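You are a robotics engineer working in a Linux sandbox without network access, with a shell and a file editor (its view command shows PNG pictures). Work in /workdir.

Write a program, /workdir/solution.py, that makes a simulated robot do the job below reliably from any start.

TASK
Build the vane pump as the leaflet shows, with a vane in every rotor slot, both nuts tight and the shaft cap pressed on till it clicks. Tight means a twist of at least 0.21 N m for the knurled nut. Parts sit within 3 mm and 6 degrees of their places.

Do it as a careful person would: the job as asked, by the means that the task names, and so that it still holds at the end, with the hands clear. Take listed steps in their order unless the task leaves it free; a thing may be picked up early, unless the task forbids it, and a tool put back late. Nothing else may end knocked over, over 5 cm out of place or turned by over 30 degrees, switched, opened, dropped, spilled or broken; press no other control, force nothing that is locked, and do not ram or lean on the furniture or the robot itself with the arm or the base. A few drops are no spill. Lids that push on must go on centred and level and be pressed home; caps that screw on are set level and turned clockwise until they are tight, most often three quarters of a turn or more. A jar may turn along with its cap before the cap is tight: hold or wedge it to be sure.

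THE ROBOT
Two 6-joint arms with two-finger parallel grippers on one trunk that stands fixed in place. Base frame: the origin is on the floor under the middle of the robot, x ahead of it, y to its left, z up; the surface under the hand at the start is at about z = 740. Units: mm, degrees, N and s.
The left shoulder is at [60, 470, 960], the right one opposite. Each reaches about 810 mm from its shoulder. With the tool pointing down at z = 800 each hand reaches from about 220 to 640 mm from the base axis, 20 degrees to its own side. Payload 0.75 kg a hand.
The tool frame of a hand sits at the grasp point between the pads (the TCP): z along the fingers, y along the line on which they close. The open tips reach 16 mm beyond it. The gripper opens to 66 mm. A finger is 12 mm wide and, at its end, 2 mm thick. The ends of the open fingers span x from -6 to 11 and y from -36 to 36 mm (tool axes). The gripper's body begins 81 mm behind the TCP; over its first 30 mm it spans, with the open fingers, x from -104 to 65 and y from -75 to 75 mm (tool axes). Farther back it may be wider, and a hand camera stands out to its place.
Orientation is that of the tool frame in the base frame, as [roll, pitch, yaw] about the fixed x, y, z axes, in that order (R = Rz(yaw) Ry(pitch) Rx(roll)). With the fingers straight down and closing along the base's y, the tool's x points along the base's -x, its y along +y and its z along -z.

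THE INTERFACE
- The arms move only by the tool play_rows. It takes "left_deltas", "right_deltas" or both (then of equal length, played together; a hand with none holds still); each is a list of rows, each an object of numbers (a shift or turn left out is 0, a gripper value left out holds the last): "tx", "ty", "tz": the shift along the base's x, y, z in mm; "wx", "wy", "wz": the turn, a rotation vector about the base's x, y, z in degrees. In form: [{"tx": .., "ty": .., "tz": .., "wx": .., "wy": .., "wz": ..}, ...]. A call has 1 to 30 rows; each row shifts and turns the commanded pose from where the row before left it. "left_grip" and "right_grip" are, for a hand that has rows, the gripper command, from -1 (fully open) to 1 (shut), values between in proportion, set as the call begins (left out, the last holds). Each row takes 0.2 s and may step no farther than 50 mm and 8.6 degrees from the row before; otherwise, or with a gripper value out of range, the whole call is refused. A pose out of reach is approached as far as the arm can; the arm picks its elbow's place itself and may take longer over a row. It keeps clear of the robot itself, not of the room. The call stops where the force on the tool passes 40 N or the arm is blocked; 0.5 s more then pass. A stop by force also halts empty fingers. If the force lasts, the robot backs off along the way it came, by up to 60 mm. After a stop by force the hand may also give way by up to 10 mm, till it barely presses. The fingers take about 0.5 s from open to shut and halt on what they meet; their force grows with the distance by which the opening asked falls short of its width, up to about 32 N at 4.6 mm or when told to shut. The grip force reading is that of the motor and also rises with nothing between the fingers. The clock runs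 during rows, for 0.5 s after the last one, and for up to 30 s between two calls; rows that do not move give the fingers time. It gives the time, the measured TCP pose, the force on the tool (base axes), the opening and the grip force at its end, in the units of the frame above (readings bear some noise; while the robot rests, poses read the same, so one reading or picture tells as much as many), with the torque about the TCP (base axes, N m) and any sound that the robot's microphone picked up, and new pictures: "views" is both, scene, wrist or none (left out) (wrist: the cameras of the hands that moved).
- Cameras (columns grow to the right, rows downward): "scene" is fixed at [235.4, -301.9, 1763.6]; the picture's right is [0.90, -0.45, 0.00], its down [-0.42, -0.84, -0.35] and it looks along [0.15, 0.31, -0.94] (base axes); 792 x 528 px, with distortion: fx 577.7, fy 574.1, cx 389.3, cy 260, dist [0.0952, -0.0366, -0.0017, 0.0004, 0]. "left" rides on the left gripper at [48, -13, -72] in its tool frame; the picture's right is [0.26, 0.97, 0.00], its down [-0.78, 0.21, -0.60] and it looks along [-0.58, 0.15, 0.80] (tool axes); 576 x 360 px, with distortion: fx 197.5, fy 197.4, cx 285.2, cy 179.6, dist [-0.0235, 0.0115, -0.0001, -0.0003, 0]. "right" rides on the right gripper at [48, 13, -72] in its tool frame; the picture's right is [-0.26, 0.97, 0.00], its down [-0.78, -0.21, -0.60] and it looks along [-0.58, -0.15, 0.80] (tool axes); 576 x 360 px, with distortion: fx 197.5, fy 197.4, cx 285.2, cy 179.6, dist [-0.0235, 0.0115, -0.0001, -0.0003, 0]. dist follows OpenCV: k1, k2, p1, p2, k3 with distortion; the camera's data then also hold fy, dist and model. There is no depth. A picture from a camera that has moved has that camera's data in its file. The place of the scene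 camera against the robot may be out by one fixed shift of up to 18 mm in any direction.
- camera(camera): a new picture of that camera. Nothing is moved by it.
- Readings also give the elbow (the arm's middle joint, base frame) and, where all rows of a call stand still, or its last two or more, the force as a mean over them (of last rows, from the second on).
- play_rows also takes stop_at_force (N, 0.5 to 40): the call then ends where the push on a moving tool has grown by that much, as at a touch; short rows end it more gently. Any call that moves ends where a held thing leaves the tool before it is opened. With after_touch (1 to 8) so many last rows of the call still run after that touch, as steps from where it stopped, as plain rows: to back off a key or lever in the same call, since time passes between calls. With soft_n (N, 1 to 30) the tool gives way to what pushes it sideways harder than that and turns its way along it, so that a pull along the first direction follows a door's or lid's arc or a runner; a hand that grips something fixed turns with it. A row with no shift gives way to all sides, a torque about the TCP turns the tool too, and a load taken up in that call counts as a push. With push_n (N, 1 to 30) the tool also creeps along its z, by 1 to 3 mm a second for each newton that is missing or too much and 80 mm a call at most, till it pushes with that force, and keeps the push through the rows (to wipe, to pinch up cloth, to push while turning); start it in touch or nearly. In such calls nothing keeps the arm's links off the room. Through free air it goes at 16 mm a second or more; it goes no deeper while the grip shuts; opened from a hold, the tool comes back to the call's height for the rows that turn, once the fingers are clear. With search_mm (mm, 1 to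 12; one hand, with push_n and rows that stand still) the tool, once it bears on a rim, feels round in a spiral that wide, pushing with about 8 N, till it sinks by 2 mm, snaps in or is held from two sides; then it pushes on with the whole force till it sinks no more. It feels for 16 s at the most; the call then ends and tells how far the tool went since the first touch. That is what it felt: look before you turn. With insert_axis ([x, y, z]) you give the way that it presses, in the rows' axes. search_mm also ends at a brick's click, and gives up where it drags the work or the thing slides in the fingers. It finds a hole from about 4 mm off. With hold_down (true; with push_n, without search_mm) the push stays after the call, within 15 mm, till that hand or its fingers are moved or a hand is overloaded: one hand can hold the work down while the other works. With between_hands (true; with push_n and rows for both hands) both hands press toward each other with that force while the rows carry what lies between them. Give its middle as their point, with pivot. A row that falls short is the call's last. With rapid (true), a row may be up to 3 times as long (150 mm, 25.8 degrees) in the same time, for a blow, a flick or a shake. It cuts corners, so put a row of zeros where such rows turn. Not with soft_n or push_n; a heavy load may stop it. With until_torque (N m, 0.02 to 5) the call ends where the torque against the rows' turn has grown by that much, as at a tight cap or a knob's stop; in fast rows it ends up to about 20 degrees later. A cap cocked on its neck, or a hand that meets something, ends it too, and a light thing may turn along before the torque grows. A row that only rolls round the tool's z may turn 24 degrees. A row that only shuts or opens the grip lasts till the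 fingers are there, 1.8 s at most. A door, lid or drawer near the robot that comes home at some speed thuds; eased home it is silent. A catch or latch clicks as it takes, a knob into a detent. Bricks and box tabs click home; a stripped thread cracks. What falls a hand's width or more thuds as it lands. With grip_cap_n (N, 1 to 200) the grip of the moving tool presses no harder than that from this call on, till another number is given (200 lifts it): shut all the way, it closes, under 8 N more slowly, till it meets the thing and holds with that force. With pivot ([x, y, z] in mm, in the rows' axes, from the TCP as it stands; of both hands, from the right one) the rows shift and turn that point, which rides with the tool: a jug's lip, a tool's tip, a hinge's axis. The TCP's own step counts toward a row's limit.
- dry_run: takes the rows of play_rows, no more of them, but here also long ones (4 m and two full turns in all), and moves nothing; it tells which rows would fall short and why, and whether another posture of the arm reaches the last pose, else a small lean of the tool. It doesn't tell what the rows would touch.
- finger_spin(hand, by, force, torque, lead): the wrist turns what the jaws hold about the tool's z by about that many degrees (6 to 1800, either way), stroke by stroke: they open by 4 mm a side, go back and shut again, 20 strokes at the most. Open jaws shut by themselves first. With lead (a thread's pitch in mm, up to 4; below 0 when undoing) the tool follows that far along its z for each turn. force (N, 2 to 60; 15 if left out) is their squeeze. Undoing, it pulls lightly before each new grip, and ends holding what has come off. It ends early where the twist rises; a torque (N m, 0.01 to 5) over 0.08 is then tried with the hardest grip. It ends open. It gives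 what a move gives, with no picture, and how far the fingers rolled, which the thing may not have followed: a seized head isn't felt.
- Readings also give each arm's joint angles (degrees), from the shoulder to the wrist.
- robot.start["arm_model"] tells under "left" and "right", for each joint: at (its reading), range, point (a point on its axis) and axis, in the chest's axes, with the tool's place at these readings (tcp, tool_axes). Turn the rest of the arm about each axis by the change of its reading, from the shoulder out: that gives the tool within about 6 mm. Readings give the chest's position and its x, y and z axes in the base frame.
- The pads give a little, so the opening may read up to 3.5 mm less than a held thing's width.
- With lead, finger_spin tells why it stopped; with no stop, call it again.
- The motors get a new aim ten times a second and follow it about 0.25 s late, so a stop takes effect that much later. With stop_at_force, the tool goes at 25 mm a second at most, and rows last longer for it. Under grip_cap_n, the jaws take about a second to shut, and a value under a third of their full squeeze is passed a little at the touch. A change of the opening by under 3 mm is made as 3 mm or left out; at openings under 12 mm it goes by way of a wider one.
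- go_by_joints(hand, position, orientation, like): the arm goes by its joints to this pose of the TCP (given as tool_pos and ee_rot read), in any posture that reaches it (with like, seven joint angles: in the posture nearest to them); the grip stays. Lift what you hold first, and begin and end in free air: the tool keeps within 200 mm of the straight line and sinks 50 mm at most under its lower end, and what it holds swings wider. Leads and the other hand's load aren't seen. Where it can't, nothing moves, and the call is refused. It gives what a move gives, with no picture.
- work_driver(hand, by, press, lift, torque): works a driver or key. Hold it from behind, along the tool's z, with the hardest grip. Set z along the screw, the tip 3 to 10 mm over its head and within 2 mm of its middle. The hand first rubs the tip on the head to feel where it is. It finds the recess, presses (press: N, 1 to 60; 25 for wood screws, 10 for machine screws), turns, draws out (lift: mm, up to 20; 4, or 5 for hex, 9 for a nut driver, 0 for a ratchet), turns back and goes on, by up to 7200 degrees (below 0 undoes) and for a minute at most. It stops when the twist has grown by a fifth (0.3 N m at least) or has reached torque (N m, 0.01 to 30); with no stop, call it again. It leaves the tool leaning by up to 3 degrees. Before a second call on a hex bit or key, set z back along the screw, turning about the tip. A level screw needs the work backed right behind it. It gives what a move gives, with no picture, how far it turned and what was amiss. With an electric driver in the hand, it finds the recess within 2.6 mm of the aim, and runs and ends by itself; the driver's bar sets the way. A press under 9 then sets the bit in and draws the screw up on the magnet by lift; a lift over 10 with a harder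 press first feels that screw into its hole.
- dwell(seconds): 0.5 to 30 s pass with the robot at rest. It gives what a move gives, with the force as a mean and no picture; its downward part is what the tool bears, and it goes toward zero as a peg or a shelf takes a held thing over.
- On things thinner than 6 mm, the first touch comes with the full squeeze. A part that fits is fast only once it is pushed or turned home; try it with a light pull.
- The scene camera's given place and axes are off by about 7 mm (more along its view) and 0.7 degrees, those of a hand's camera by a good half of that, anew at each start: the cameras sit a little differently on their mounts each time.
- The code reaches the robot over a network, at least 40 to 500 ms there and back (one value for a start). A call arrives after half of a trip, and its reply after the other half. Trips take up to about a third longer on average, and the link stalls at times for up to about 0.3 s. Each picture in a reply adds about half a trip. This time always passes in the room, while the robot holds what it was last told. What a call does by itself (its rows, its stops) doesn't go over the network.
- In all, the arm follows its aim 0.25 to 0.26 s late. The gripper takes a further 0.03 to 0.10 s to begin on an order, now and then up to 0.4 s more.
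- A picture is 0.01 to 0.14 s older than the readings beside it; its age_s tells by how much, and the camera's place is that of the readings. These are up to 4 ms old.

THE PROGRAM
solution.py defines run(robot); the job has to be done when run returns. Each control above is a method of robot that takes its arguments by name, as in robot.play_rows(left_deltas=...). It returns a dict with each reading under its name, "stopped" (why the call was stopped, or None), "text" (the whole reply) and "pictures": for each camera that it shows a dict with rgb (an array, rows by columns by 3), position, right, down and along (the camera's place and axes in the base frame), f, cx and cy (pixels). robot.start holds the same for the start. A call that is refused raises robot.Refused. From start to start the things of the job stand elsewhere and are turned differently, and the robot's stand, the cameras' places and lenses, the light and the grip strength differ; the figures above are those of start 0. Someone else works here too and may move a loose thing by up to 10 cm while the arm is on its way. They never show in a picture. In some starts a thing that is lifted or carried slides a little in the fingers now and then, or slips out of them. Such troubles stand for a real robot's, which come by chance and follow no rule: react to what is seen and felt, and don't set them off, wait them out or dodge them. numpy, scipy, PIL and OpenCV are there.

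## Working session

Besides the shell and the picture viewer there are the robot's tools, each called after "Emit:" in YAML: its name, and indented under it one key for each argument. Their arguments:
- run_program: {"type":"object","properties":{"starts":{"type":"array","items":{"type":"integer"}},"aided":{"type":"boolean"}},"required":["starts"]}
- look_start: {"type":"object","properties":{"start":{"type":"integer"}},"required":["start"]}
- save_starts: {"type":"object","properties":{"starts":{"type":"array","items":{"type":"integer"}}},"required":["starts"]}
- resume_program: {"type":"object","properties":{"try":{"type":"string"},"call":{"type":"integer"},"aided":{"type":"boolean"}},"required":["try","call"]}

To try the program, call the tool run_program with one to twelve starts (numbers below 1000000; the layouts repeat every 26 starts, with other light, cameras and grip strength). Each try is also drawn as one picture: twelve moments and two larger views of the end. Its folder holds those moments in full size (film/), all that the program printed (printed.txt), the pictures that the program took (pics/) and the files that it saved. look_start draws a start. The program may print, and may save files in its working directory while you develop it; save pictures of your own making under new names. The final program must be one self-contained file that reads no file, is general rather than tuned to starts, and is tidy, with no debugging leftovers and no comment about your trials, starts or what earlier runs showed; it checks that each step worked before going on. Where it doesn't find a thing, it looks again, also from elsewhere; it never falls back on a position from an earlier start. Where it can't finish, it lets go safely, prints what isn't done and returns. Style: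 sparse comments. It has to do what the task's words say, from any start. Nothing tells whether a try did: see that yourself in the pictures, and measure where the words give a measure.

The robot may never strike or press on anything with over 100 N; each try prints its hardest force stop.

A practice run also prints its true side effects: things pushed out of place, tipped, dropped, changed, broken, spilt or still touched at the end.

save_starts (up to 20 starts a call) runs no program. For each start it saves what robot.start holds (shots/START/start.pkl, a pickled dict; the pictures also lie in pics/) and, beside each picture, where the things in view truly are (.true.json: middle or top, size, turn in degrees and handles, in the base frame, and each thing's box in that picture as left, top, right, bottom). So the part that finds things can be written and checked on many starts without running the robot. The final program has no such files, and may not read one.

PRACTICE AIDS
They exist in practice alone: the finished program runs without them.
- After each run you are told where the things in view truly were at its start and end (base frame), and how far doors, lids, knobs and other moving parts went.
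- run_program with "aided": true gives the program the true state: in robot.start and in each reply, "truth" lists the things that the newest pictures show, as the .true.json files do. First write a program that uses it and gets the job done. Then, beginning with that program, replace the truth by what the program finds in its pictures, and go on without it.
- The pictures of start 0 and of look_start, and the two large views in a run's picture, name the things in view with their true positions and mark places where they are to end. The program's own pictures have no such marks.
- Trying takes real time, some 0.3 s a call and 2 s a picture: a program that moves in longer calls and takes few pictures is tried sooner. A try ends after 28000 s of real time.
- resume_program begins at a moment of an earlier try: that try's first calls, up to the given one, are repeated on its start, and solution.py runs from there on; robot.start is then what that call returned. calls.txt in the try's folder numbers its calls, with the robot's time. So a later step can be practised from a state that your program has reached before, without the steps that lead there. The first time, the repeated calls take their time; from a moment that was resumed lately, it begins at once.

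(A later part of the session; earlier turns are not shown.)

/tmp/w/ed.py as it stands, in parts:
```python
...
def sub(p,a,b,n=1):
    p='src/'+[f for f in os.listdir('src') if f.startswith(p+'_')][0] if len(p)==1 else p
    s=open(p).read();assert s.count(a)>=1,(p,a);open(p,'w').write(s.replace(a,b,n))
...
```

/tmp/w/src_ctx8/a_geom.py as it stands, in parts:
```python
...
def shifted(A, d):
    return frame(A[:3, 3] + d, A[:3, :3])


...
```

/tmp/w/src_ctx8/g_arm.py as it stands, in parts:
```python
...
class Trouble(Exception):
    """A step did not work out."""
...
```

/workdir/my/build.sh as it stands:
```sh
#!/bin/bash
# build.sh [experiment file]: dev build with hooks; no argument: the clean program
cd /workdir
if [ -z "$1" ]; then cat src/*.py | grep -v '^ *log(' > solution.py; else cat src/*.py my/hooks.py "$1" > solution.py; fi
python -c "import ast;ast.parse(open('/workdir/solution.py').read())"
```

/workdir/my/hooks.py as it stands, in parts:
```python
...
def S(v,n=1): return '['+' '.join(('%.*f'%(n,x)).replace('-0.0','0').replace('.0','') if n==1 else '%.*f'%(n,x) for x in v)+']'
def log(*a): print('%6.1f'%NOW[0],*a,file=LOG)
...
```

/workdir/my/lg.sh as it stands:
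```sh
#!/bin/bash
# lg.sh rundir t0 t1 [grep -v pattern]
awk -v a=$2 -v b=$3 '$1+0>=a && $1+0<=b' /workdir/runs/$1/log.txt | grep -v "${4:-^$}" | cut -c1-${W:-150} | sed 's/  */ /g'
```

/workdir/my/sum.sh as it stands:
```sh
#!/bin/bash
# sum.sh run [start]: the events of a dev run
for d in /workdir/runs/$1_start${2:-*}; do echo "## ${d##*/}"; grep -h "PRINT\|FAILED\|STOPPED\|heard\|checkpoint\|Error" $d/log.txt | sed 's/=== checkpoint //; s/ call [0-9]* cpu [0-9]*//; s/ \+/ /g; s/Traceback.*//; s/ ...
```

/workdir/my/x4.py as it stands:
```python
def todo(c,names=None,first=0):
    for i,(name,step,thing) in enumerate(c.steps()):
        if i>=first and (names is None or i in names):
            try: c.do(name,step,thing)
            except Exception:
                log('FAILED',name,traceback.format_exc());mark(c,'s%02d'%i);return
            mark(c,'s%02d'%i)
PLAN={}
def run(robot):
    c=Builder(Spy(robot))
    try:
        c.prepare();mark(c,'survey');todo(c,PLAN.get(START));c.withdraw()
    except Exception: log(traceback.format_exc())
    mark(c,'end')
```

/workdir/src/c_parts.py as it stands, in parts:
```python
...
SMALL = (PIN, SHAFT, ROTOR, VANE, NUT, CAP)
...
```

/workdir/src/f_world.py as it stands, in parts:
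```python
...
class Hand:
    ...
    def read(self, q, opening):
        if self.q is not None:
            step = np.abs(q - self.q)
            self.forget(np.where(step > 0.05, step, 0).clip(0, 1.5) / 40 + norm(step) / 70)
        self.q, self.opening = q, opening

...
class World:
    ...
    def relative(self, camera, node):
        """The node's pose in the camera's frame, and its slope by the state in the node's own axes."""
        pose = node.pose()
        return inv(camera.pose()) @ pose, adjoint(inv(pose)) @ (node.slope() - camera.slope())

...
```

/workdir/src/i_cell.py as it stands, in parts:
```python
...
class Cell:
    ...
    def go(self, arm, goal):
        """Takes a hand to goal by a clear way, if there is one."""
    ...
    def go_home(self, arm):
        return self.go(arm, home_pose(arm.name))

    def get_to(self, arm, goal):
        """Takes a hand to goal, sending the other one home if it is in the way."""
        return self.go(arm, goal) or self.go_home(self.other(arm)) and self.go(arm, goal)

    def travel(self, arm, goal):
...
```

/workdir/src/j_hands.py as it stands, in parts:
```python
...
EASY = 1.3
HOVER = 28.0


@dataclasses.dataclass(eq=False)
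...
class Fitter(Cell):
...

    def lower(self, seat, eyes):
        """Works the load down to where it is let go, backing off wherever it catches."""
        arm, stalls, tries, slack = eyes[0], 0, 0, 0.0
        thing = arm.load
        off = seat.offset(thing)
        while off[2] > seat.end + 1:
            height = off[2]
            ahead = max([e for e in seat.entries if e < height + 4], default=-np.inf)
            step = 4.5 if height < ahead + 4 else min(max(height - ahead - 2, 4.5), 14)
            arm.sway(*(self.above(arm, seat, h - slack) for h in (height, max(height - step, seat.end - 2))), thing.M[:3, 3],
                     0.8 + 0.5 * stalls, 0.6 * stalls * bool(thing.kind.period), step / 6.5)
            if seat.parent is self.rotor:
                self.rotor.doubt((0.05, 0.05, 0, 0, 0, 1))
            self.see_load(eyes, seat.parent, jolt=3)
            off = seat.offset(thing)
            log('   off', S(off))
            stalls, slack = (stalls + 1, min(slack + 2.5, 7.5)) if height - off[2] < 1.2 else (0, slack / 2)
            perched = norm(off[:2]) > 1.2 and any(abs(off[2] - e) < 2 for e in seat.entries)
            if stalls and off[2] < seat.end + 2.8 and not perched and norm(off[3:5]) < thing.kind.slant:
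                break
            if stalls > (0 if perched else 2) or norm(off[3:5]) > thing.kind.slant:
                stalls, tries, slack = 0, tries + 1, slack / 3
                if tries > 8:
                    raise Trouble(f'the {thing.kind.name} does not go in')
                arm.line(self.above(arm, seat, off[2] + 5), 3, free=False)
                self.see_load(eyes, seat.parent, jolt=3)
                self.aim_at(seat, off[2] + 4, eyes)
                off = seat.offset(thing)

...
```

```bash
cd /workdir; grep -n "SMALL\b\|SLENDER =" src/c_parts.py; cat > /tmp/w/e1.py <<'EOF'
exec(open('/tmp/w/ed.py').read())
sub('i','''        return self.go(arm, goal) or self.go_home(self.other(arm)) and self.go(arm, goal)
''','''        if self.go(arm, goal):
            return True
        other = self.other(arm)
        return (self.go_home(other) or self.go_home(arm) and self.go_home(other)) and self.go(arm, goal)
''')
sub('j','''HOVER = 28.0
''','''HOVER = 28.0
PROBES = (0, 2, -2, 3.5, -3.5, 0, 1, -1)
''')
sub('j','''    def lower(self, seat, eyes):
        """Works the load down to where it is let go, backing off wherever it catches."""
        arm, stalls, tries, slack = eyes[0], 0, 0, 0.0
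        thing = arm.load
''','''    def probes(self, thing, seat):
        """The seat, shifted to and fro along the line on which the thing's place over it is least sure."""
        M, A = self.world.relative(seat.parent, thing)
        J = M[:2, :3] @ A[:3]
        spreads, ways = np.linalg.eigh(J @ self.world.P @ J.T)
        way = np.r_[ways[:, 1], 0] * np.clip(2 * np.sqrt(spreads[1]), 0.6, 1)
        log('   probes %.2f' % np.sqrt(spreads[1]), S(way))
        return (dataclasses.replace(seat, M=shifted(seat.M, way * shift)) for shift in PROBES)

    def lower(self, seat, eyes):
        """Works the load down to where it is let go, backing off wherever it catches."""
        arm, stalls, tries, slack, probes = eyes[0], 0, 0, 0.0, None
        thing = arm.load
''')
sub('j','''                if tries > 8:
                    raise Trouble(f'the {thing.kind.name} does not go in')
''','''                if tries > len(PROBES):
                    raise Trouble(f'the {thing.kind.name} does not go in')
                if thing.kind in SMALL and off[2] > seat.entries[0] - 2.5 and not perched:
                    probes = probes or self.probes(thing, seat)
                    seat = next(probes)
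''')
EOF
python /tmp/w/e1.py; grep -n "def shifted" -A3 src/a_geom.py; my/build.sh my/x4.py
```

```text
167:PLATES, SLENDER = (BRONZE, RING, STEEL, COVER), (PIN, SHAFT)
168:SMALL = (PIN, SHAFT, ROTOR, VANE, NUT, CAP)
79:def shifted(A, d):
80-    return frame(A[:3, 3] + d, A[:3, :3])
81-
82-
```

Emit:
run_program:
  starts: [183,185,186,188,190,191]
  aided: true

```text
start 183: the program ran to its end; ended at 1958 s after 1019 calls; force stops 1, the hardest at 40 N; side effects: none; picture: runs/037_start183/film.png
truly, at the start (base frame, mm): bronze wear plate middle [489.0, 333.0, 762.0], turned -80.0 degrees; cam ring middle [608.0, 522.0, 763.0], turned -50.0 degrees; steel port plate middle [591.0, 351.0, 762.0], turned -80.0 degrees; pump cover middle [349.0, 256.0, 749.0], turned 99.0 degrees; dowel pin middle [511.0, -97.0, 778.0], turned -83.0 degrees; dowel pin middle [516.0, -137.0, 778.0], turned -83.0 degrees; pump shaft middle [522.0, -186.0, 791.0], turned -83.0 degrees; slotted rotor middle [524.0, -256.0, 777.0], turned -83.0 degrees; pump vane middle [429.0, -107.0, 770.0], turned 7.0 degrees; pump vane middle [434.0, -143.0, 770.0], turned 7.0 degrees; pump vane middle [438.0, -178.0, 770.0], turned 7.0 degrees; pump vane middle [442.0, -214.0, 770.0], turned 7.0 degrees; pump vane middle [447.0, -250.0, 770.0], turned 7.0 degrees; pump vane middle [451.0, -285.0, 770.0], turned 7.0 degrees; knurled nut middle [377.0, 21.0, 751.0], turned -76.0 degrees; knurled nut middle [603.0, 160.0, 751.0], turned 35.0 degrees
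truly, at the end (base frame, mm): bronze wear plate middle [480.0, 100.0, 806.0], turned -90.0 degrees; cam ring middle [480.0, 100.0, 821.0], turned -90.0 degrees; steel port plate middle [480.0, 100.0, 836.0], turned -90.0 degrees; pump cover middle [480.0, 100.0, 849.0], turned 90.0 degrees; pump shaft middle [480.0, 100.0, 827.0], turned -90.0 degrees; knurled nut middle [467.0, 135.0, 865.0], turned -22.0 degrees; knurled nut middle [493.0, 65.0, 865.0], turned 39.0 degrees; shaft cap middle [480.0, 100.0, 872.0], turned -101.0 degrees; ribbed board middle [529.0, 406.0, 749.0], turned -80.0 degrees; pump parts holder middle [481.0, -190.0, 753.0], turned -83.0 degrees

start 185: the program ran to its end; ended at 1900 s after 961 calls; force stops 0; side effects: none; picture: runs/037_start185/film.png
truly, at the start (base frame, mm): bronze wear plate middle [495.0, 237.0, 762.0], turned -94.0 degrees; cam ring middle [436.0, 387.0, 761.0], turned -76.0 degrees; steel port plate middle [599.0, 229.0, 762.0], turned -94.0 degrees; pump cover middle [563.0, 72.0, 757.0], turned 54.0 degrees; dowel pin middle [547.0, -201.0, 778.0], turned -128.0 degrees; dowel pin middle [523.0, -232.0, 778.0], turned -128.0 degrees; pump shaft middle [492.0, -272.0, 791.0], turned -128.0 degrees; slotted rotor middle [445.0, -324.0, 777.0], turned -128.0 degrees; pump vane middle [482.0, -151.0, 770.0], turned -38.0 degrees; pump vane middle [460.0, -179.0, 770.0], turned -38.0 degrees; pump vane middle [438.0, -208.0, 770.0], turned -38.0 degrees; pump vane middle [416.0, -236.0, 770.0], turned -38.0 degrees; pump vane middle [394.0, -265.0, 770.0], turned -38.0 degrees; pump vane middle [372.0, -293.0, 770.0], turned -38.0 degrees; knurled nut middle [585.0, -78.0,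 751.0], turned 11.0 degrees; knurled nut middle [653.0, -276.0, 751.0], turned 43.0 degrees
truly, at the end (base frame, mm): bronze wear plate middle [480.0, 0.0, 806.0], turned -90.0 degrees; cam ring middle [480.0, 0.0, 821.0], turned 90.0 degrees; steel port plate middle [480.0, 0.0, 836.0], turned -90.0 degrees; pump cover middle [480.0, 0.0, 849.0], turned -90.0 degrees; knurled nut middle [493.0, -35.0, 865.0], turned 1.0 degrees; knurled nut middle [467.0, 35.0, 865.0], turned 85.0 degrees; shaft cap middle [480.0, 0.0, 872.0], turned 56.0 degrees; pump parts holder middle [460.0, -248.0, 753.0], turned -128.0 degrees; ribbed board middle [552.0, 298.0, 749.0], turned -94.0 degrees

start 186: the program ran to its end; ended at 2118 s after 1067 calls; force stops 0; side effects: none; picture: runs/037_start186/film.png
truly, at the start (base frame, mm): bronze wear plate middle [516.0, 200.0, 762.0], turned -97.0 degrees; cam ring middle [407.0, 115.0, 751.0], turned 24.0 degrees; steel port plate middle [620.0, 188.0, 762.0], turned -97.0 degrees; pump cover middle [658.0, 385.0, 758.0], turned -159.0 degrees; dowel pin middle [604.0, -185.0, 778.0], turned -89.0 degrees; dowel pin middle [605.0, -225.0, 778.0], turned -89.0 degrees; pump shaft middle [605.0, -275.0, 791.0], turned -89.0 degrees; slotted rotor middle [600.0, -345.0, 777.0], turned -89.0 degrees; pump vane middle [522.0, -186.0, 770.0], turned 1.0 degrees; pump vane middle [523.0, -222.0, 770.0], turned 1.0 degrees; pump vane middle [523.0, -258.0, 770.0], turned 1.0 degrees; pump vane middle [524.0, -294.0, 770.0], turned 1.0 degrees; pump vane middle [524.0, -330.0, 770.0], turned 1.0 degrees; pump vane middle [525.0, -366.0, 770.0], turned 1.0 degrees; knurled nut middle [385.0, -79.0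, 751.0], turned -137.0 degrees; knurled nut middle [509.0, 69.0, 751.0], turned 136.0 degrees
truly, at the end (base frame, mm): bronze wear plate middle [530.0, -50.0, 806.0], turned -90.0 degrees; cam ring middle [530.0, -50.0, 821.0], turned -90.0 degrees; steel port plate middle [530.0, -50.0, 836.0], turned -90.0 degrees; pump cover middle [530.0, -50.0, 849.0], turned 90.0 degrees; knurled nut middle [543.0, -85.0, 865.0], turned 166.0 degrees; knurled nut middle [517.0, -15.0, 865.0], turned 102.0 degrees; shaft cap middle [530.0, -50.0, 872.0], turned -26.0 degrees; pump parts holder middle [566.0, -276.0, 753.0], turned -89.0 degrees; ribbed board middle [575.0, 259.0, 749.0], turned -97.0 degrees

start 188: the program ran to its end; ended at 2176 s after 1120 calls; force stops 0; side effects: none; picture: runs/037_start188/film.png
truly, at the start (base frame, mm): bronze wear plate middle [433.0, 257.0, 762.0], turned -89.0 degrees; cam ring middle [335.0, 277.0, 751.0], turned -174.0 degrees; steel port plate middle [537.0, 259.0, 762.0], turned -89.0 degrees; pump cover middle [467.0, 384.0, 767.0], turned 93.0 degrees; dowel pin middle [577.0, -90.0, 778.0], turned -69.0 degrees; dowel pin middle [591.0, -127.0, 778.0], turned -69.0 degrees; pump shaft middle [608.0, -174.0, 791.0], turned -69.0 degrees; slotted rotor middle [627.0, -242.0, 777.0], turned -69.0 degrees; pump vane middle [500.0, -119.0, 770.0], turned 21.0 degrees; pump vane middle [513.0, -152.0, 770.0], turned 21.0 degrees; pump vane middle [525.0, -186.0, 770.0], turned 21.0 degrees; pump vane middle [538.0, -220.0, 770.0], turned 21.0 degrees; pump vane middle [551.0, -254.0, 770.0], turned 21.0 degrees; pump vane middle [563.0, -287.0, 770.0], turned 21.0 degrees; knurled nut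 middle [275.0, 64.0, 751.0], turned -112.0 degrees; knurled nut middle [621.0, 144.0, 751.0], turned 136.0 degrees
truly, at the end (base frame, mm): bronze wear plate middle [480.0, 100.0, 806.0], turned -90.0 degrees; cam ring middle [480.0, 100.0, 821.0], turned 90.0 degrees; steel port plate middle [480.0, 100.0, 836.0], turned -90.0 degrees; pump cover middle [480.0, 100.0, 849.0], turned 90.0 degrees; pump shaft middle [480.0, 100.0, 827.0], turned -89.0 degrees; knurled nut middle [493.0, 65.0, 865.0], turned -101.0 degrees; knurled nut middle [467.0, 135.0, 865.0], turned 171.0 degrees; shaft cap middle [480.0, 100.0, 872.0], turned 2.0 degrees; ribbed board middle [485.0, 323.0, 749.0], turned -89.0 degrees; pump parts holder middle [571.0, -188.0, 753.0], turned -69.0 degrees

start 190: the program ran to its end; ended at 2274 s after 1006 calls; force stops 1, the hardest at 40 N; side effects: none; picture: runs/037_start190/film.png
truly, at the start (base frame, mm): bronze wear plate middle [417.0, 315.0, 762.0], turned -81.0 degrees; cam ring middle [335.0, 176.0, 751.0], turned 122.0 degrees; steel port plate middle [520.0, 330.0, 762.0], turned -81.0 degrees; pump cover middle [670.0, 381.0, 749.0], turned 45.0 degrees; dowel pin middle [512.0, -33.0, 778.0], turned -94.0 degrees; dowel pin middle [509.0, -73.0, 778.0], turned -94.0 degrees; pump shaft middle [505.0, -123.0, 791.0], turned -94.0 degrees; slotted rotor middle [494.0, -192.0, 777.0], turned -94.0 degrees; pump vane middle [430.0, -27.0, 770.0], turned -4.0 degrees; pump vane middle [427.0, -63.0, 770.0], turned -4.0 degrees; pump vane middle [425.0, -99.0, 770.0], turned -4.0 degrees; pump vane middle [422.0, -135.0, 770.0], turned -4.0 degrees; pump vane middle [420.0, -171.0, 770.0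], turned -4.0 degrees; pump vane middle [417.0, -206.0, 770.0], turned -4.0 degrees; knurled nut middle [299.0, -265.0, 751.0], turned -102.0 degrees; knurled nut middle [485.0, -283.0, 751.0], turned 47.0 degrees
truly, at the end (base frame, mm): bronze wear plate middle [480.0, 100.0, 806.0], turned -90.0 degrees; cam ring middle [480.0, 100.0, 821.0], turned 90.0 degrees; steel port plate middle [480.0, 100.0, 836.0], turned -90.0 degrees; pump cover middle [480.0, 100.0, 849.0], turned -91.0 degrees; knurled nut middle [467.0, 135.0, 865.0], turned 14.0 degrees; knurled nut middle [493.0, 65.0, 865.0], turned 95.0 degrees; shaft cap middle [480.0, 100.0, 873.0], turned -130.0 degrees; ribbed board middle [459.0, 387.0, 749.0], turned -81.0 degrees; pump parts holder middle [465.0, -120.0, 753.0], turned -94.0 degrees

start 191: the program ran to its end; ended at 1925 s after 1006 calls; force stops 0; side effects: none; picture: runs/037_start191/film.png
truly, at the start (base frame, mm): bronze wear plate middle [382.0, 227.0, 762.0], turned -95.0 degrees; cam ring middle [385.0, 395.0, 767.0], turned -26.0 degrees; steel port plate middle [486.0, 218.0, 762.0], turned -95.0 degrees; pump cover middle [580.0, 389.0, 755.0], turned -107.0 degrees; dowel pin middle [492.0, -157.0, 778.0], turned -75.0 degrees; dowel pin middle [502.0, -196.0, 778.0], turned -75.0 degrees; pump shaft middle [516.0, -244.0, 791.0], turned -75.0 degrees; slotted rotor middle [529.0, -313.0, 777.0], turned -75.0 degrees; pump vane middle [413.0, -179.0, 770.0], turned 15.0 degrees; pump vane middle [422.0, -214.0, 770.0], turned 15.0 degrees; pump vane middle [432.0, -248.0, 770.0], turned 15.0 degrees; pump vane middle [441.0, -283.0, 770.0], turned 15.0 degrees; pump vane middle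 [451.0, -318.0, 770.0], turned 15.0 degrees; pump vane middle [461.0, -352.0, 770.0], turned 15.0 degrees; knurled nut middle [423.0, 117.0, 751.0], turned 20.0 degrees; knurled nut middle [691.0, -208.0, 751.0], turned -178.0 degrees
truly, at the end (base frame, mm): bronze wear plate middle [480.0, 0.0, 806.0], turned -90.0 degrees; cam ring middle [480.0, 0.0, 821.0], turned -90.0 degrees; steel port plate middle [480.0, 0.0, 836.0], turned -90.0 degrees; pump cover middle [480.0, 0.0, 849.0], turned 90.0 degrees; pump shaft middle [480.0, 0.0, 827.0], turned -29.0 degrees; knurled nut middle [493.0, -35.0, 865.0], turned 47.0 degrees; knurled nut middle [467.0, 35.0, 865.0], turned -146.0 degrees; shaft cap middle [480.0, 0.0, 872.0], turned -160.0 degrees; ribbed board middle [440.0, 287.0, 749.0], turned -95.0 degrees; pump parts holder middle [477.0, -254.0, 753.0], turned -75.0 degrees
```

```bash
cd /workdir; my/sum.sh 037 | sed 's/[0-9]* s[0-9][0-9];//g'; grep -c probes runs/037_*/log.txt
```

```text
## 037_start183
 47 survey;346 STOP(right hand): the held thing left the tool;347 ! right hand was held up on its way;1648 STOP(left hand): the force on the tool passed its limit at 40 N ;1938 heard: snap;1958 end;
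## 037_start185
 44 survey;1043 STOP(left hand): the held thing left the tool;1044 ! cover has slipped from the fingers;1076 ! left hand finds no clear way;1883 heard: snap;1899 end;
## 037_start186
 49 survey;2097 heard: snap;2117 end;
## 037_start188
 56 survey;700 ! left hand cannot reach where it has to go;728 ! vane is not where it was;2159 heard: snap;2175 end;
## 037_start190
 60 survey;649 ! left hand was held up on its way;1739 STOP(left hand): the force on the tool passed its limit at 40 N ;1741 ! fingers have lost the nut;1764 ! fingers have lost the nut;1766 STOP(left hand): the held thing left the tool;2256 heard: snap;2274 end;
## 037_start191
 45 survey;1906 heard: snap;1925 end;
runs/037_start183/log.txt:0
runs/037_start185/log.txt:0
runs/037_start186/log.txt:0
runs/037_start188/log.txt:0
runs/037_start190/log.txt:0
runs/037_start191/log.txt:0
```

```bash
cd /workdir; my/lg.sh 037_start183 335 420 | cut -c1-140; echo; my/lg.sh 037_start183 1625 1662
```

```text
 335.2 mv r 1 [515 -269 805] miss [-0.9 -1.3 -1.8] 0.7 Fz 1
 336.6 mv r 3 c [515 -269 793] miss [0.7 -1.7 -0.6] 0.5 Fz 4
 337.4 look 73 r[0.5 -0.4 0.2] tray:0.53/166 rotor:0.73/216
 338.6 mv r 1 c [515 -269 792] miss [0.3 -1.1 -1.1] 0.6 Fz 2
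 340.1 grip r 0 -> 42.3 [0.1 0.4 -0.1]
 340.9 look 74 r[0.1 0 0] rotor:0.75/211 held [15.2 0.1 22.2] t0.8 inB [360 44.1 -35.3 5.6]
 343.1 mv r 6 [516 -270 831] miss [-0.2 -0.7 -1.9] 0.4 Fz -8
 343.9 look 75 r[0 0 0] rotor:0.77/213 held [15.4 0.1 22.1] t1.0 inB [360.7 43.2 3 5.9]
 346.1 STOPPED play_rows stopped in row 5 (right hand): the held thing left the tool; the commanded pose is now the measured one
 346.1 TEXT stopped in row 5 (right hand): the held thing left the tool; the commanded pose is now the measured one
 346.9 mv r 13 [471 91 927] miss [67 -253.3 -74] 7.0 Fz 0
 347.7 PRINT fitting the rotor: the right hand was held up on its way
 349.5 mv r 5 [551 -208 869] miss [0.2 -2 2] 0.4 Fz -4
 350.3 look 76 r[-1.1 -0.4 -1.7] 
 350.3 try [523 -226 776] 0.85
 352.9 mv r 3 [536 -241 840] miss [2.5 0.1 0.5] 0.3 Fz -4
 353.7 look 77 r[0.5 -0.7 0.3] 
 358.7 mv r 9 [521 -213 841] miss [0.7 -1 0.4] 0.2 Fz 1
 359.5 look 78 r[-1.4 -2.6 0.7] 
 359.5 fits 163/0.86/t1/-1 162/0.86/t1/-0 162/0.86/t1/-1 8/0.42/t96/-8 6/0.40/t94/-9
 359.5 direct 0.8 detour inf
 367.4 mv r 11 [521 -269 833] miss [-0.7 -0.6 -2.4] 0.3 Fz -5
 368.1 look 79 r[-0.7 -0.1 0.4] rotor:0.80/172
 370.4 mv r 4 [521 -235 810] miss [1.7 -1.4 -0.3] 0.6 Fz 2
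 371.2 look 80 r[-0.1 0 -0.2] rotor:0.76/228
 372.5 mv r 2 [521 -235 807] miss [-2.1 -0.9 -1.7] 0.3 Fz 2
 373.5 mv r 1 [521 -235 806] miss [-1.8 -0.7 -3.1] 0.6 Fz 4
 374.3 mv r 1 [521 -235 805] miss [0.4 -0.3 -0.7] 0.4 Fz 2
 375.7 mv r 3 c [521 -235 793] miss [-0.3 -0.5 -1] 0.4 Fz 3
 376.5 look 81 r[0.3 0.1 0] rotor:0.74/223
 378.2 grip r 0 -> 42.3 [0 0.1 0]
 379.0 look 82 r[0 0 0] rotor:0.72/215 held [16.2 0.1 22.2] t1.0 inB [325.3 52.1 -35.5 -62.7]
 381.1 mv r 6 [522 -235 832] miss [0 -0.4 -0.4] 0.2 Fz -8
 381.9 look 83 r[-1.2 1.1 0.1] rotor:0.75/216 held [16.3 0.1 22.1] t1.0 inB [325 50.4 4 -62.6]
 385.5 mv r 13 [471 90 928] miss [-4.7 0.6 2.2] 0.4 Fz 1
 387.1 look 84 r[-1.4 -0.3 -0.8] body:0.53/60 rotor:0.76/216 held [16.4 0.1 22] t1.3 inB [0.1 -3.7 96.2 -59.8]
 388.6 mv l 2 [403 152 922] miss [1.2 1.3 -0.6] 0.4 Fz 3
 389.4 look 85 r[0 0.2 -0.2] l[1.3 0.9 -0.3] body:0.57/152 rotor:0.78/278 held [16.4 0.1 21.9] t1.3 inB [-0.5 -3.3 95.6 -59.9]
 390.9 mv r 2 [471 90 911] miss [-0.7 0.7 2.6] 0.4 Fz 1
 391.7 look 86 r[-0.3 0.3 -0.1] l[0.2 0.1 -0.1] body:0.56/163 rotor:0.75/302 held [16.5 0.1 21.8] t0.2 inB [-0.8 -0.6 85 -59.5]
 393.4 mv r 4 [471 90 904] miss [-1.3 0.4 -0.7] 0.1 Fz 1
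 394.2 look 87 r[-0.4 0.2 0.3] l[0.1 0 -0.1] body:0.57/174 rotor:0.74/307 held [16.5 0.1 21.8] t0.2 inB [-0.4 -1.5 75.5 -59.8]
 395.3 mv r 1 [470 90 903] miss [-0.6 -1 -2.8] 0.5 Fz 1
 396.1 mv r 1 [470 90 901] miss [0 0 0.1] 0.3 Fz 0
 396.9 look 88 r[-0.2 0.3 -0.1] l[0.2 0 0.2] body:0.59/175 rotor:0.74/307 held [16.5 0.1 21.8] t0.2 inB [-0.2 0.1 72.1 -60]
 397.9 mv r 1 [470 90 903] miss [-0.3 0 0.5] 0.2 Fz -2
 398.8 look 89 r[0.2 0 -0.3] l[0.1 -0.2 0.1] body:0.58/172 rotor:0.74/306 held [16.5 0.1 21.8] t0.1 inB [0 0.1 75.2 -60]
 401.3 mv r 7 c [470 90 899] miss [-1.3 -0.3 -1.5] 0.4 Fz 2
 402.1 look 90 r[0 0.2 0.1] l[0.1 0.1 0] body:0.60/182 rotor:0.72/308 held [16.6 0.1 21.8] t0.8 inB [0.2 -1.4 69 -59.6]
 402.1 off [1.3 -0.5 61 0.6 -0.4 0.4]
 404.6 mv r 7 c [470 90 892] miss [-0.6 -0.5 -2.5] 0.4 Fz 0
 405.4 look 91 r[-0.1 0.1 -0.2] l[0 -0.1 0] body:0.63/180 rotor:0.72/312 held [16.7 0.1 21.7] t0.8 inB [0.8 -0.7 61.6 -59.8]
 405.4 off [1 0.3 53.6 0.7 -0.4 0.2]
 407.7 mv r 7 c [470 90 875] miss [-0.2 -0.2 0.7] 0.2 Fz 1
 408.5 look 92 r[-0.2 0.4 0.4] l[0 0.1 0] body:0.62/182 rotor:0.71/298 held [16.6 0.2 21.6] t1.0 inB [0.2 -0.7 47.9 -59.7]
 408.5 off [0.7 -0.2 39.9 -0.7 0.1 0.3]
 411.0 mv r 7 c [470 90 862] miss [0 0.1 0.4] 0.2 Fz 1
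 411.8 look 93 r[-0.2 -0.2 -0.5] l[-0.1 0.1 -0.1] body:0.63/185 rotor:0.67/293 held [17.5 0.3 21.7] t2.5 inB [0.6 -0.1 32.8 -59.9]
 411.8 off [0.4 0.5 24.8 1.9 -1.4 0.1]
 414.2 mv r 7 c [470 89 857] miss [0 -0.1 -0.8] 0.2 Fz 1
 415.0 look 94 r[-0.3 0.4 0.3] l[-0.1 0.1 0] body:0.62/197 rotor:0.69/276 held [17.8 0.3 21.5] t1.7 inB [0.5 0 27.5 -60]
 415.0 off [0.2 0.4 19.5 1.4 -0.9 0]
 417.3 mv r 7 c [470 89 851] miss [0.2 -0.5 1.2] 0.2 Fz 2
 418.1 look 95 r[-0.2 0 -0.4] l[-0.1 -0.1 0] body:0.61/209 rotor:0.71/268 held [17.4 0.4 21.9] t0.7 inB [0.3 0.1 23.7 -59.7]
 418.1 off [0 0.3 15.7 0 -0.3 0.3]

1626.0 look 328 l[0.1 0.3 -1.7] body:0.53/105 nut:0.74/80 held [4.3 -0.1 27.9] t1.1 inB [-38.7 -14.6 82 -169.6]
1631.4 mv r 21 [509 -1 934] miss [-1.7 -1.1 -3.6] 0.8 Fz 2
1633.0 look 329 l[0 0 0.1] r[-1.6 2.1 -1.4] body:0.53/111 nut:0.74/101 held [4.4 -0.1 27.8] t1.4 inB [-38.7 -14.7 81.1 -169.7]
1634.6 mv l 2 [460 132 902] miss [-0.6 1.7 -2.1] 0.4 Fz 3
1635.3 look 330 l[0.2 -0.2 -0.4] r[-0.1 0.2 -0.1] body:0.58/112 nut:0.75/104 held [4.4 0 27.8] t0.8 inB [-36.7 -13.7 69.2 -169.9]
1636.7 mv l 2 [460 132 895] miss [-0.7 0.7 -2.7] 0.5 Fz 2
1637.5 look 331 l[-0.1 0.1 0.3] r[0 0 0] body:0.59/116 nut:0.71/99 held [4.3 0 27.8] t0.9 inB [-36 -14.1 62.4 -169.8]
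1638.7 mv l 1 [460 132 892] miss [-0.4 0.4 -0.8] 0.2 Fz 3
1639.7 mv l 1 [460 132 894] miss [-1.6 0.1 -0.7] 0.5 Fz -1
1640.5 look 332 l[-0.3 0 -0.1] r[-0.1 0 0] body:0.63/120 nut:0.71/100 held [4.3 0 27.9] t1.0 inB [-35.1 -15 63.2 -169.6]
1641.7 mv l 1 [460 132 893] miss [0.9 -1.1 0.5] 0.3 Fz 1
1642.5 mv l 1 [460 131 894] miss [0.6 -0.6 0] 0.3 Fz -1
1643.3 look 333 l[0.1 -0.2 0.1] r[0.1 0.1 0.2] body:0.58/115 nut:0.74/100 held [4.3 0 27.9] t0.4 inB [-34.4 -12.1 63.9 -170]
1644.8 mv l 1 [460 132 894] miss [-1.3 -0.1 0] 0.4 Fz -2
1645.6 mv l 1 [460 131 894] miss [-0.4 -0.7 1] 0.3 Fz -1
1646.4 look 334 l[0 0 -0.1] r[-0.1 0 -0.1] body:0.60/119 nut:0.73/100 held [4.3 0 27.9] t0.8 inB [-34.2 -13.5 65.1 -169.9]
1648.5 STOPPED play_rows stopped in row 6 (left hand): the force on the tool passed its limit at 40 N (the readings are from after the stop); the comm
1648.5 TEXT stops so far: 1, the hardest at 40 N
1648.5 TEXT stopped in row 6 (left hand): the force on the tool passed its limit at 40 N (the readings are from after the stop); the commanded pose is
1649.3 TEXT stops so far: 1, the hardest at 40 N
1649.3 mv l 7 c [460 132 891] miss [-0.8 -0.9 -0.6] 0.3 Fz -4
1650.0 TEXT stops so far: 1, the hardest at 40 N
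1650.0 look 335 l[-0.1 0 0.1] r[-0.1 0 0] body:0.63/122 nut:0.69/99 held [5 0 28.8] t1.3 inB [-33.8 -14.4 59.2 -169.8]
1650.0 off [-0.9 1.6 0.2 1 0.3 0.2]
1652.5 TEXT stops so far: 1, the hardest at 40 N
1652.5 mv l 6 c [460 132 887] miss [-0.7 -0.9 2.8] 0.4 Fz 4
1653.3 TEXT stops so far: 1, the hardest at 40 N
1653.3 look 336 l[-0.1 0 0.1] r[0 0 0] body:0.61/117 nut:0.70/97 held [5.4 0 28.9] t1.3 inB [-33.9 -13.9 58.8 -170.3]
1653.3 off [-0.9 1.1 -0.2 0.8 0.8 -0.3]
1658.3 TEXT stops so far: 1, the hardest at 40 N
1658.3 mv l 19 c p2 [461 133 890] miss [-0.3 0.3 -0.6] 0.4 Fz 3
1659.1 TEXT stops so far: 1, the hardest at 40 N
1660.5 TEXT stops so far: 1, the hardest at 40 N
1660.5 grip l 35 -> 35.4 [-0.1 0.1 -0.1]
```

```bash
cd /workdir; W=170 my/lg.sh 037_start190 1700 1800
```

```text
1701.4 mv l 17 c [491 66 883] miss [-2.7 1.1 0.5] 0.6 Fz -2
1701.4 NUT 15 z 51.0 o 27.4 short 0.6 effort 0.8 130 [4 -0.4 -0.7] [-10 8 -2] TRUE [493 65 865] yaw -173 tilt 0
1706.7 mv l 17 c [491 65 882] miss [-3.9 0.3 0.6] 0.2 Fz -0
1710.1 mv l 9 c [490 66 883] miss [-3.5 1.2 -0.1] 1.2 Fz -2
1710.1 NUT 16 z 51.0 o 27.5 short 1.2 effort 1.8 200 [3.8 -0.3 -0.6] [-6 5 -2] TRUE [493 65 865] yaw 118 tilt 0
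1713.5 mv l 9 c [491 65 883] miss [-5.4 0.4 0] 0.2 Fz -1
1717.2 mv l 9 c [491 66 883] miss [-4.7 1.6 0.1] 1.6 Fz -2
1717.2 NUT 17 z 51.0 o 27.4 short 1.5 effort 2.2 270 [4.6 -0.2 -0.3] [-5 6 -2] TRUE [493 65 865] yaw 106 tilt 0
1720.6 mv l 9 c [491 65 883] miss [-5.3 0.4 0.5] 0.2 Fz -1
1721.6 look 289 l[-0.7 0 -1.5] r[0.1 0 0.2] body:0.68/248
1721.6 seen 50.6 0.75 TRUE [493 65 865] yaw 106 tilt 0
1725.8 mv l 9 c [491 66 882] miss [-4.9 0.8 -0.2] 1.5 Fz -1
1725.8 NUT 18 z 51.0 o 27.4 short 1.4 effort 1.9 340 [4.9 -0.1 -0.4] [-9 8 -1] TRUE [493 65 865] yaw 105 tilt 0
1729.2 mv l 9 c [492 65 883] miss [-4.4 0.8 1.7] 0.2 Fz -1
1732.6 mv l 9 c [491 66 882] miss [-4.6 1.5 1.8] 1.6 Fz 1
1732.6 NUT 19 z 51.0 o 27.4 short 1.5 effort 2.2 410 [4.6 -0.3 -1.2] [-6 4 1] TRUE [493 65 865] yaw 105 tilt 0
1736.1 mv l 9 c [491 65 882] miss [-5.5 0.5 0.9] 0.3 Fz -0
1739.9 STOPPED play_rows stopped in row 13 (left hand): the force on the tool passed its limit at 40 N (the readings are from after the stop); the commanded pose is now t
1739.9 TEXT stops so far: 1, the hardest at 40 N
1739.9 TEXT stopped in row 13 (left hand): the force on the tool passed its limit at 40 N (the readings are from after the stop); the commanded pose is now the measured o
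1741.0 TEXT stops so far: 1, the hardest at 40 N
1741.0 mv l 9 c [491 66 882] miss [-16.7 15.5 -2.3] 5.0 Fz 9
1741.0 PRINT tightening nut 1: the fingers have lost the nut
1743.0 TEXT stops so far: 1, the hardest at 40 N
1743.0 mv l 5 c [475 81 903] miss [0.2 -0.6 -0.8] 0.3 Fz -4
1744.0 TEXT stops so far: 1, the hardest at 40 N
1745.6 TEXT stops so far: 1, the hardest at 40 N
1745.6 grip r 43.4 -> 43.4 [-0.1 -0.7 -1.2]
1747.3 TEXT stops so far: 1, the hardest at 40 N
1747.3 mv l 3 [482 88 975] miss [0.2 -0.9 -1.2] 0.3 Fz -4
1748.4 TEXT stops so far: 1, the hardest at 40 N
1748.4 look 290 l[-0.3 -1.1 -2.7] body:0.77/80 nut:0.81/49
1748.4 stroke left -90
1751.3 TEXT stops so far: 1, the hardest at 40 N
1751.3 mv l 6 [485 67 909] miss [-0.6 0.4 -0.3] 0.5 Fz 3
1755.6 TEXT stops so far: 1, the hardest at 40 N
1755.6 mv r 15 [428 -60 931] miss [-0.4 -0.5 -4.8] 0.8 Fz 3
1756.6 TEXT stops so far: 1, the hardest at 40 N
1757.6 TEXT stops so far: 1, the hardest at 40 N
1757.6 look 291 l[0 0.1 0.5] body:0.66/54
1760.0 TEXT stops so far: 1, the hardest at 40 N
1760.0 mv l 4 [485 67 883] miss [-0.5 1.1 -0.5] 0.3 Fz 3
1761.0 TEXT stops so far: 1, the hardest at 40 N
1761.0 look 292 l[0 -0.1 0.3] body:0.67/114
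1764.7 TEXT stops so far: 1, the hardest at 40 N
1764.7 mv l 9 c [486 68 884] miss [-0.3 14.2 -1.4] 2.1 Fz 8
1764.7 PRINT tightening nut 1: the fingers have lost the nut
1766.5 STOPPED play_rows stopped in row 1 (left hand): the held thing left the tool; the commanded pose is now the measured one
1766.5 TEXT stops so far: 1, the hardest at 40 N
1766.5 TEXT stopped in row 1 (left hand): the held thing left the tool; the commanded pose is now the measured one
1767.5 TEXT stops so far: 1, the hardest at 40 N
1769.1 TEXT stops so far: 1, the hardest at 40 N
1769.1 grip l 27.2 -> 27.0 [1.6 1.7 0.9]
1771.1 TEXT stops so far: 1, the hardest at 40 N
1771.1 mv l 5 c [490 89 903] miss [0.2 0.9 0.2] 0.2 Fz -5
1772.6 TEXT stops so far: 1, the hardest at 40 N
1772.6 mv l 2 [493 90 936] miss [0.4 1.6 0.6] 0.3 Fz 0
1773.7 TEXT stops so far: 1, the hardest at 40 N
1773.7 look 293 l[-0.6 -2 -2.1] body:0.70/27 nut:0.83/67
1773.7 stroke left -90
1777.8 TEXT stops so far: 1, the hardest at 40 N
1777.8 mv l 12 [485 67 910] miss [-1 -0.2 -0.8] 0.3 Fz -1
1779.0 TEXT stops so far: 1, the hardest at 40 N
1779.0 look 294 l[-0.1 0.5 -0.2] body:0.65/50
1781.5 TEXT stops so far: 1, the hardest at 40 N
1781.5 mv l 4 [485 67 884] miss [-0.8 1.1 -1.2] 0.5 Fz 4
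1782.6 TEXT stops so far: 1, the hardest at 40 N
1782.6 look 295 l[0 -0.1 0.5] body:0.67/118
1783.9 TEXT stops so far: 1, the hardest at 40 N
1783.9 mv l 1 [485 67 883] miss [-1.1 1.2 -0.8] 0.5 Fz 2
1784.9 TEXT stops so far: 1, the hardest at 40 N
1784.9 mv l 1 [485 67 883] miss [-1.3 0.4 -1] 0.4 Fz 2
1786.0 TEXT stops so far: 1, the hardest at 40 N
1786.0 mv l 1 [485 67 882] miss [-1 0.3 -3.3] 0.3 Fz -0
1789.4 TEXT stops so far: 1, the hardest at 40 N
1789.4 mv l 9 c [486 68 884] miss [-0.1 7.6 -3.7] 1.9 Fz 2
1789.4 NUT 0 z 51.0 o 26.5 short 1.2 effort 1.7 480 [0 0 0] [-17 14 2] TRUE [493 65 865] yaw 97 tilt 0
1792.8 TEXT stops so far: 1, the hardest at 40 N
1792.8 mv l 9 c [485 67 883] miss [-0.7 0.5 -0.6] 0.2 Fz 1
1796.3 TEXT stops so far: 1, the hardest at 40 N
1796.3 mv l 9 c [486 68 884] miss [1 1.3 -0.8] 1.3 Fz -1
1796.3 NUT 1 z 51.0 o 27.5 short 1.3 effort 2.2 550 [0.3 -0.1 0.3] [-9 7 -1] TRUE [493 65 865] yaw 96 tilt 0
1799.8 TEXT stops so far: 1, the hardest at 40 N
1799.8 mv l 9 c [485 66 884] miss [0.1 0.3 -0.7] 0.3 Fz -2
```

```bash
cd /workdir; my/lg.sh 037_start185 1030 1125 | cut -c1-130; echo; my/lg.sh 037_start188 680 760 | cut -c1-130; echo; my/lg.sh 037_start190 625 680 | cut -c1-130
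```

```text
1031.6 mv l 5 [567 78 792] miss [2.2 0.3 0.4] 0.5 Fz 0
1032.4 look 225 l[-0.3 -0.2 0] cover:0.81/313
1033.7 mv l 2 [567 78 789] miss [1.7 -0.2 -0.4] 0.5 Fz 3
1034.5 mv l 1 [567 78 788] miss [-1.7 0.6 -4.1] 0.4 Fz 2
1035.6 mv l 1 [567 78 788] miss [1.5 -0.1 -0.8] 0.2 Fz 1
1036.4 mv l 1 [567 78 788] miss [0.8 -0.7 0.9] 0.4 Fz 1
1037.6 mv l 2 c [566 78 782] miss [1.4 1 -0.4] 0.2 Fz -5
1038.3 look 226 l[-0.1 0 0.1] cover:0.80/297
1039.3 mv l 1 c [566 78 782] miss [-0.7 0.7 -0.2] 0.3 Fz -3
1040.9 grip l 0 -> 29.3 [0.4 -0.2 0.7]
1041.7 look 227 l[0 0 0] cover:0.80/288 held [13.3 -0.1 30.8] t9.9 inB [-73.4 80 -52.1 -35]
1043.3 STOPPED play_rows stopped in row 3 (left hand): the held thing left the tool; the commanded pose is now the measured one
1043.3 TEXT stopped in row 3 (left hand): the held thing left the tool; the commanded pose is now the measured one
1044.1 mv l 6 [566 78 822] miss [0 0.4 -33.9] 0.2 Fz -1
1044.1 PRINT fitting the cover: the cover has slipped from the fingers
1046.0 mv l 5 [562 129 869] miss [4.7 -0.8 1.1] 0.5 Fz -2
1047.5 look 228 l[1 0.1 -0.4] 
1049.3 mv l 3 [555 111 859] miss [2 -0.8 -0.3] 0.3 Fz -2
1050.1 look 229 l[0.7 0.5 -0.1] cover:0.88/190
1051.2 mv l 1 [555 112 860] miss [1.6 0.1 -0.1] 0.3 Fz -3
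1052.0 look 230 l[-0.2 0 0.1] cover:0.89/190
1052.0 direct inf detour 1.5
1055.6 mv l 2 [560 89 829] miss [-0.4 0.6 -0.5] 0.1 Fz 1
1056.4 look 231 l[0 -0.6 2] cover:0.89/231
1058.6 mv l 5 [571 68 793] miss [0.7 1.9 -0.2] 0.2 Fz 2
1059.4 look 232 l[-0.3 -0.5 0.5] cover:0.82/298
1060.8 mv l 2 [570 67 790] miss [0.1 2.7 -3] 0.3 Fz 2
1061.8 mv l 1 [570 67 788] miss [-1.4 -1 -1.2] 0.2 Fz 2
1062.8 mv l 1 [570 67 790] miss [0.5 -0.1 0.1] 0.2 Fz 1
1064.0 mv l 2 c [570 67 783] miss [1 0.4 1.5] 0.4 Fz 2
1064.8 look 233 l[0.2 -0.2 0.1] cover:0.82/297
1065.9 mv l 1 c [569 67 782] miss [0.6 -0.6 0.3] 0.2 Fz 2
1067.4 grip l 0 -> 29.4 [0.6 -0.1 -0.7]
1068.2 look 234 l[0 0 0] cover:0.83/292 held [13.8 0.1 28.3] t9.2 inB [-62.7 85.9 -50.8 -39.1]
1070.3 mv l 6 [571 66 822] miss [0.9 -0.8 -0.7] 0.3 Fz -7
1071.1 look 235 l[-0.1 0 -0.3] cover:0.81/292 held [13.8 0.1 28.3] t9.2 inB [-61.8 86.6 -11.5 -39.3]
1074.1 mv r 10 [300 -400 1000] miss [0.4 0 1.6] 0.5 Fz 0
1076.5 mv r 1 [300 -400 1000] miss [-0.3 -1.2 -3.5] 1.0 Fz -0
1076.5 PRINT fitting the cover: the left hand finds no clear way
1088.8 mv l 33 [321 242 806] miss [0.5 1.1 -1.8] 0.3 Fz 1
1089.8 mv r 1 [300 -400 1000] miss [0.4 -1 1.1] 0.0 Fz -4
1090.8 mv l 1 [321 242 806] miss [2 0.3 3.1] 0.5 Fz -6
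1091.5 look 236 l[0 0 0] cover:0.80/294 held [13.7 0.1 28.4] t0.1 inB [-240.1 -159.6 -23.5 -89.8]
1094.3 mv l 8 [321 242 779] miss [-1.6 1.2 -2.9] 0.6 Fz 1
1095.3 mv l 1 c [321 242 774] miss [0.2 -1.1 -1] 0.4 Fz 4
1096.5 mv l 2 c [321 242 769] miss [1.5 -1.7 3.1] 0.8 Fz 19
1098.4 grip l 46.6 -> 46.5 [0.2 -0.2 0.2]
1100.4 mv l 6 [322 241 813] miss [2.5 0.3 2.6] 0.5 Fz -5
1101.2 look 237 l[-0.2 1.2 -1.3] cover:0.84/283
1102.8 mv l 3 [347 288 869] miss [-1.1 0.9 0] 0.4 Fz -5
1103.6 look 238 l[2.3 -1.5 1.7] 
1105.0 mv l 1 [349 278 852] miss [-2 0.9 -4.1] 0.9 Fz 4
1106.5 look 239 l[0.1 -0.1 0.2] cover:0.79/194
1106.5 direct 0.5 detour inf
1115.0 mv l 32 [293 237 818] miss [1.5 0.1 2.3] 0.6 Fz -3
1115.8 look 240 l[2.9 0 2.3] cover:0.82/211
1118.2 mv l 5 [317 236 786] miss [-1 0.5 -4] 0.8 Fz 3
1119.0 look 241 l[0.4 0 0.3] cover:0.77/290
1120.1 mv l 1 [317 236 783] miss [0.6 -0.9 1.7] 0.3 Fz -5
1121.7 mv l 4 c [317 236 765] miss [-0.3 1.3 -2.4] 0.6 Fz 2
1122.4 look 242 l[-0.1 -0.2 0.2] cover:0.70/304
1124.2 grip l 0 -> 57.6 [0.3 -1 0]
1124.9 look 243 l[0 0 0] cover:0.71/305 held [7.7 0 18.6] t0.3 inB [-236.2 -159.9 -59.1 -90]

 681.5 mv l 2 [499 114 875] miss [0.6 0.6 -1.1] 0.2 Fz 3
 682.4 look 147 l[0.1 0 0.2] r[-0.2 -0.2 -0.1] body:0.66/237 rotor:0.73/163 vane:0.67/25 held [7.2 -0.6 32.7] t0.8 inB [-10.2 15.3
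 683.9 mv l 2 [498 113 868] miss [0.2 1.3 -1] 0.5 Fz 1
 684.7 look 148 l[-0.1 0.1 -0.5] r[-0.1 0 -0.1] body:0.67/246 rotor:0.71/162 vane:0.55/21 held [6.8 -0.6 32.9] t0.7 inB [-9.9 14.4
 685.9 mv l 1 [498 113 866] miss [-0.8 0.7 0] 0.3 Fz -1
 686.7 mv l 1 [498 113 866] miss [-0.1 -0.2 -0.3] 0.1 Fz -0
 687.5 look 149 l[0.2 -0.1 0.3] r[0.1 -0.1 0] body:0.67/241 rotor:0.71/163 vane:0.76/21 held [7.5 -1.8 33.6] t2.4 inB [-6.4 14.2 3
 689.2 mv l 1 [498 113 868] miss [0.9 0.4 0.6] 0.3 Fz -1
 690.2 mv l 1 [498 113 869] miss [-1 -1.5 0.1] 0.2 Fz 2
 691.0 look 150 l[-0.1 0.2 -0.3] r[-0.1 0 0] body:0.67/245 rotor:0.74/162 vane:0.65/23 held [8.7 -2.7 32.4] t3.5 inB [-5.3 12.1 34
 692.6 mv l 1 [498 112 867] miss [0.1 -0.1 1.3] 0.4 Fz -1
 693.4 look 151 l[0.2 -0.1 0.4] r[0 0 -0.1] body:0.65/239 rotor:0.78/166 vane:0.74/26 held [9.6 -4.1 30.8] t6.0 inB [-6.1 14.4 35.
 696.0 mv l 7 c [497 111 865] miss [-1.7 0.9 -0.5] 0.5 Fz -4
 696.8 look 152 l[0.3 -0.2 0] r[0.1 0 -0.1] body:0.61/220 rotor:0.75/174 vane:0.74/9 held [9.6 -4.1 30.9] t0.9 inB [-9.6 11.7 31 -
 696.8 off [1.2 -2.5 23.7 -0.5 0.5 -0.6]
 699.3 mv l 7 c [498 111 860] miss [-2 -0.3 6.6] 0.2 Fz -1
 700.2 look 153 l[-0.1 -0.1 -0.1] r[0 0 0] body:0.60/221 rotor:0.78/168 vane:0.71/25 held [10.7 -6.6 29.5] t4.2 inB [-4.7 11.6 34 
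 700.2 off [3.6 1.8 26.8 4.1 -1.7 1]
 700.2 PRINT fitting vane 1: the left hand cannot reach where it has to go
 711.4 mv l 27 [318 -86 806] miss [-0.1 2.8 -0.8] 0.3 Fz 1
 715.8 mv r 18 [300 -400 1000] miss [-1.2 2.6 1.2] 0.4 Fz -0
 717.5 mv l 1 [318 -86 806] miss [0.8 1.7 -1.1] 0.3 Fz 0
 718.3 look 154 l[0 0 0] vane:0.00/0 held [10.7 -6.6 29.5] t0.2 inB [180.2 -155.4 -28.5 170.6]
 720.7 mv l 7 [318 -86 779] miss [-0.6 3.7 -3.3] 0.9 Fz 2
 721.9 mv l 2 c [318 -86 774] miss [1.7 -1.3 2.3] 0.4 Fz 3
 723.1 mv l 2 c [318 -86 769] miss [0.7 0.4 1.1] 0.1 Fz 4
 723.9 mv l 1 c [318 -86 767] miss [0.9 0.1 3.1] 0.1 Fz 7
 726.0 grip l 16.2 -> 16.4 [0.2 -1.2 -0.2]
 728.0 mv l 6 [319 -87 812] miss [-0.7 -0.1 -4.7] 0.4 Fz -5
 728.9 look 155 l[0 0 0] vane:0.00/0
 728.9 PRINT fitting vane 1: the vane is not where it was
 731.2 grip l 24.4 -> 24.2 [0.3 -0.2 0.1]
 736.2 mv l 20 [300 400 1000] miss [0.2 -2.5 0.6] 0.6 Fz 1
 739.0 mv r 10 [323 -122 916] miss [2.3 0.3 -4.9] 0.5 Fz 0
 740.6 look 156 r[0 0 0] 
 740.6 try [321 -89 744] 0.93
 743.5 mv r 3 [329 -107 845] miss [0.6 -1.2 -0.5] 0.6 Fz 2
 744.3 look 157 r[0 0 0] 
 749.2 mv r 17 [356 -66 838] miss [1.6 -0.3 1.2] 0.6 Fz 0
 750.2 look 158 r[0 0 0] 
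 750.2 fits 25/0.90/t92/-1 25/0.90/t92/-1 12/0.47/t93/-10 7/0.48/t78/-7 4/0.48/t15/-18
 757.5 mv r 2 [338 -69 813] miss [1.2 -0.3 -1.1] 0.4 Fz -4
 758.3 look 159 r[-0.3 0 -0.1] vane:0.89/27
 758.3 direct inf detour inf
 758.3 relay 2.5

 647.3 TEXT left hand out of reach, approached as far as the arm can: row 20 (row 20: the arm would meet the other arm; short by 3
 648.4 mv l 22 [406 -24 847] miss [-1.4 0.7 74] 0.5 Fz 2
 649.4 PRINT fitting vane 1: the left hand was held up on its way
 652.1 grip r 58.3 -> 58.3 [-0.1 0.1 0]
 657.0 mv l 19 [300 400 1000] miss [-3 0.2 1.3] 0.7 Fz 2
 659.5 mv r 7 [356 -37 895] miss [1 2.7 -0.8] 0.3 Fz -1
 661.6 look 122 r[0.2 -0.7 1.3] tray:0.81/187
 661.6 direct 1.2 detour inf
 672.9 mv r 14 [300 -400 1000] miss [1 1.5 2.3] 0.6 Fz 0
 677.9 mv l 20 [404 -24 847] miss [-2.6 0.1 -1] 0.4 Fz 1
 678.9 look 123 l[-3.9 -0.6 2.6] tray:0.70/228 vane:0.79/15
```

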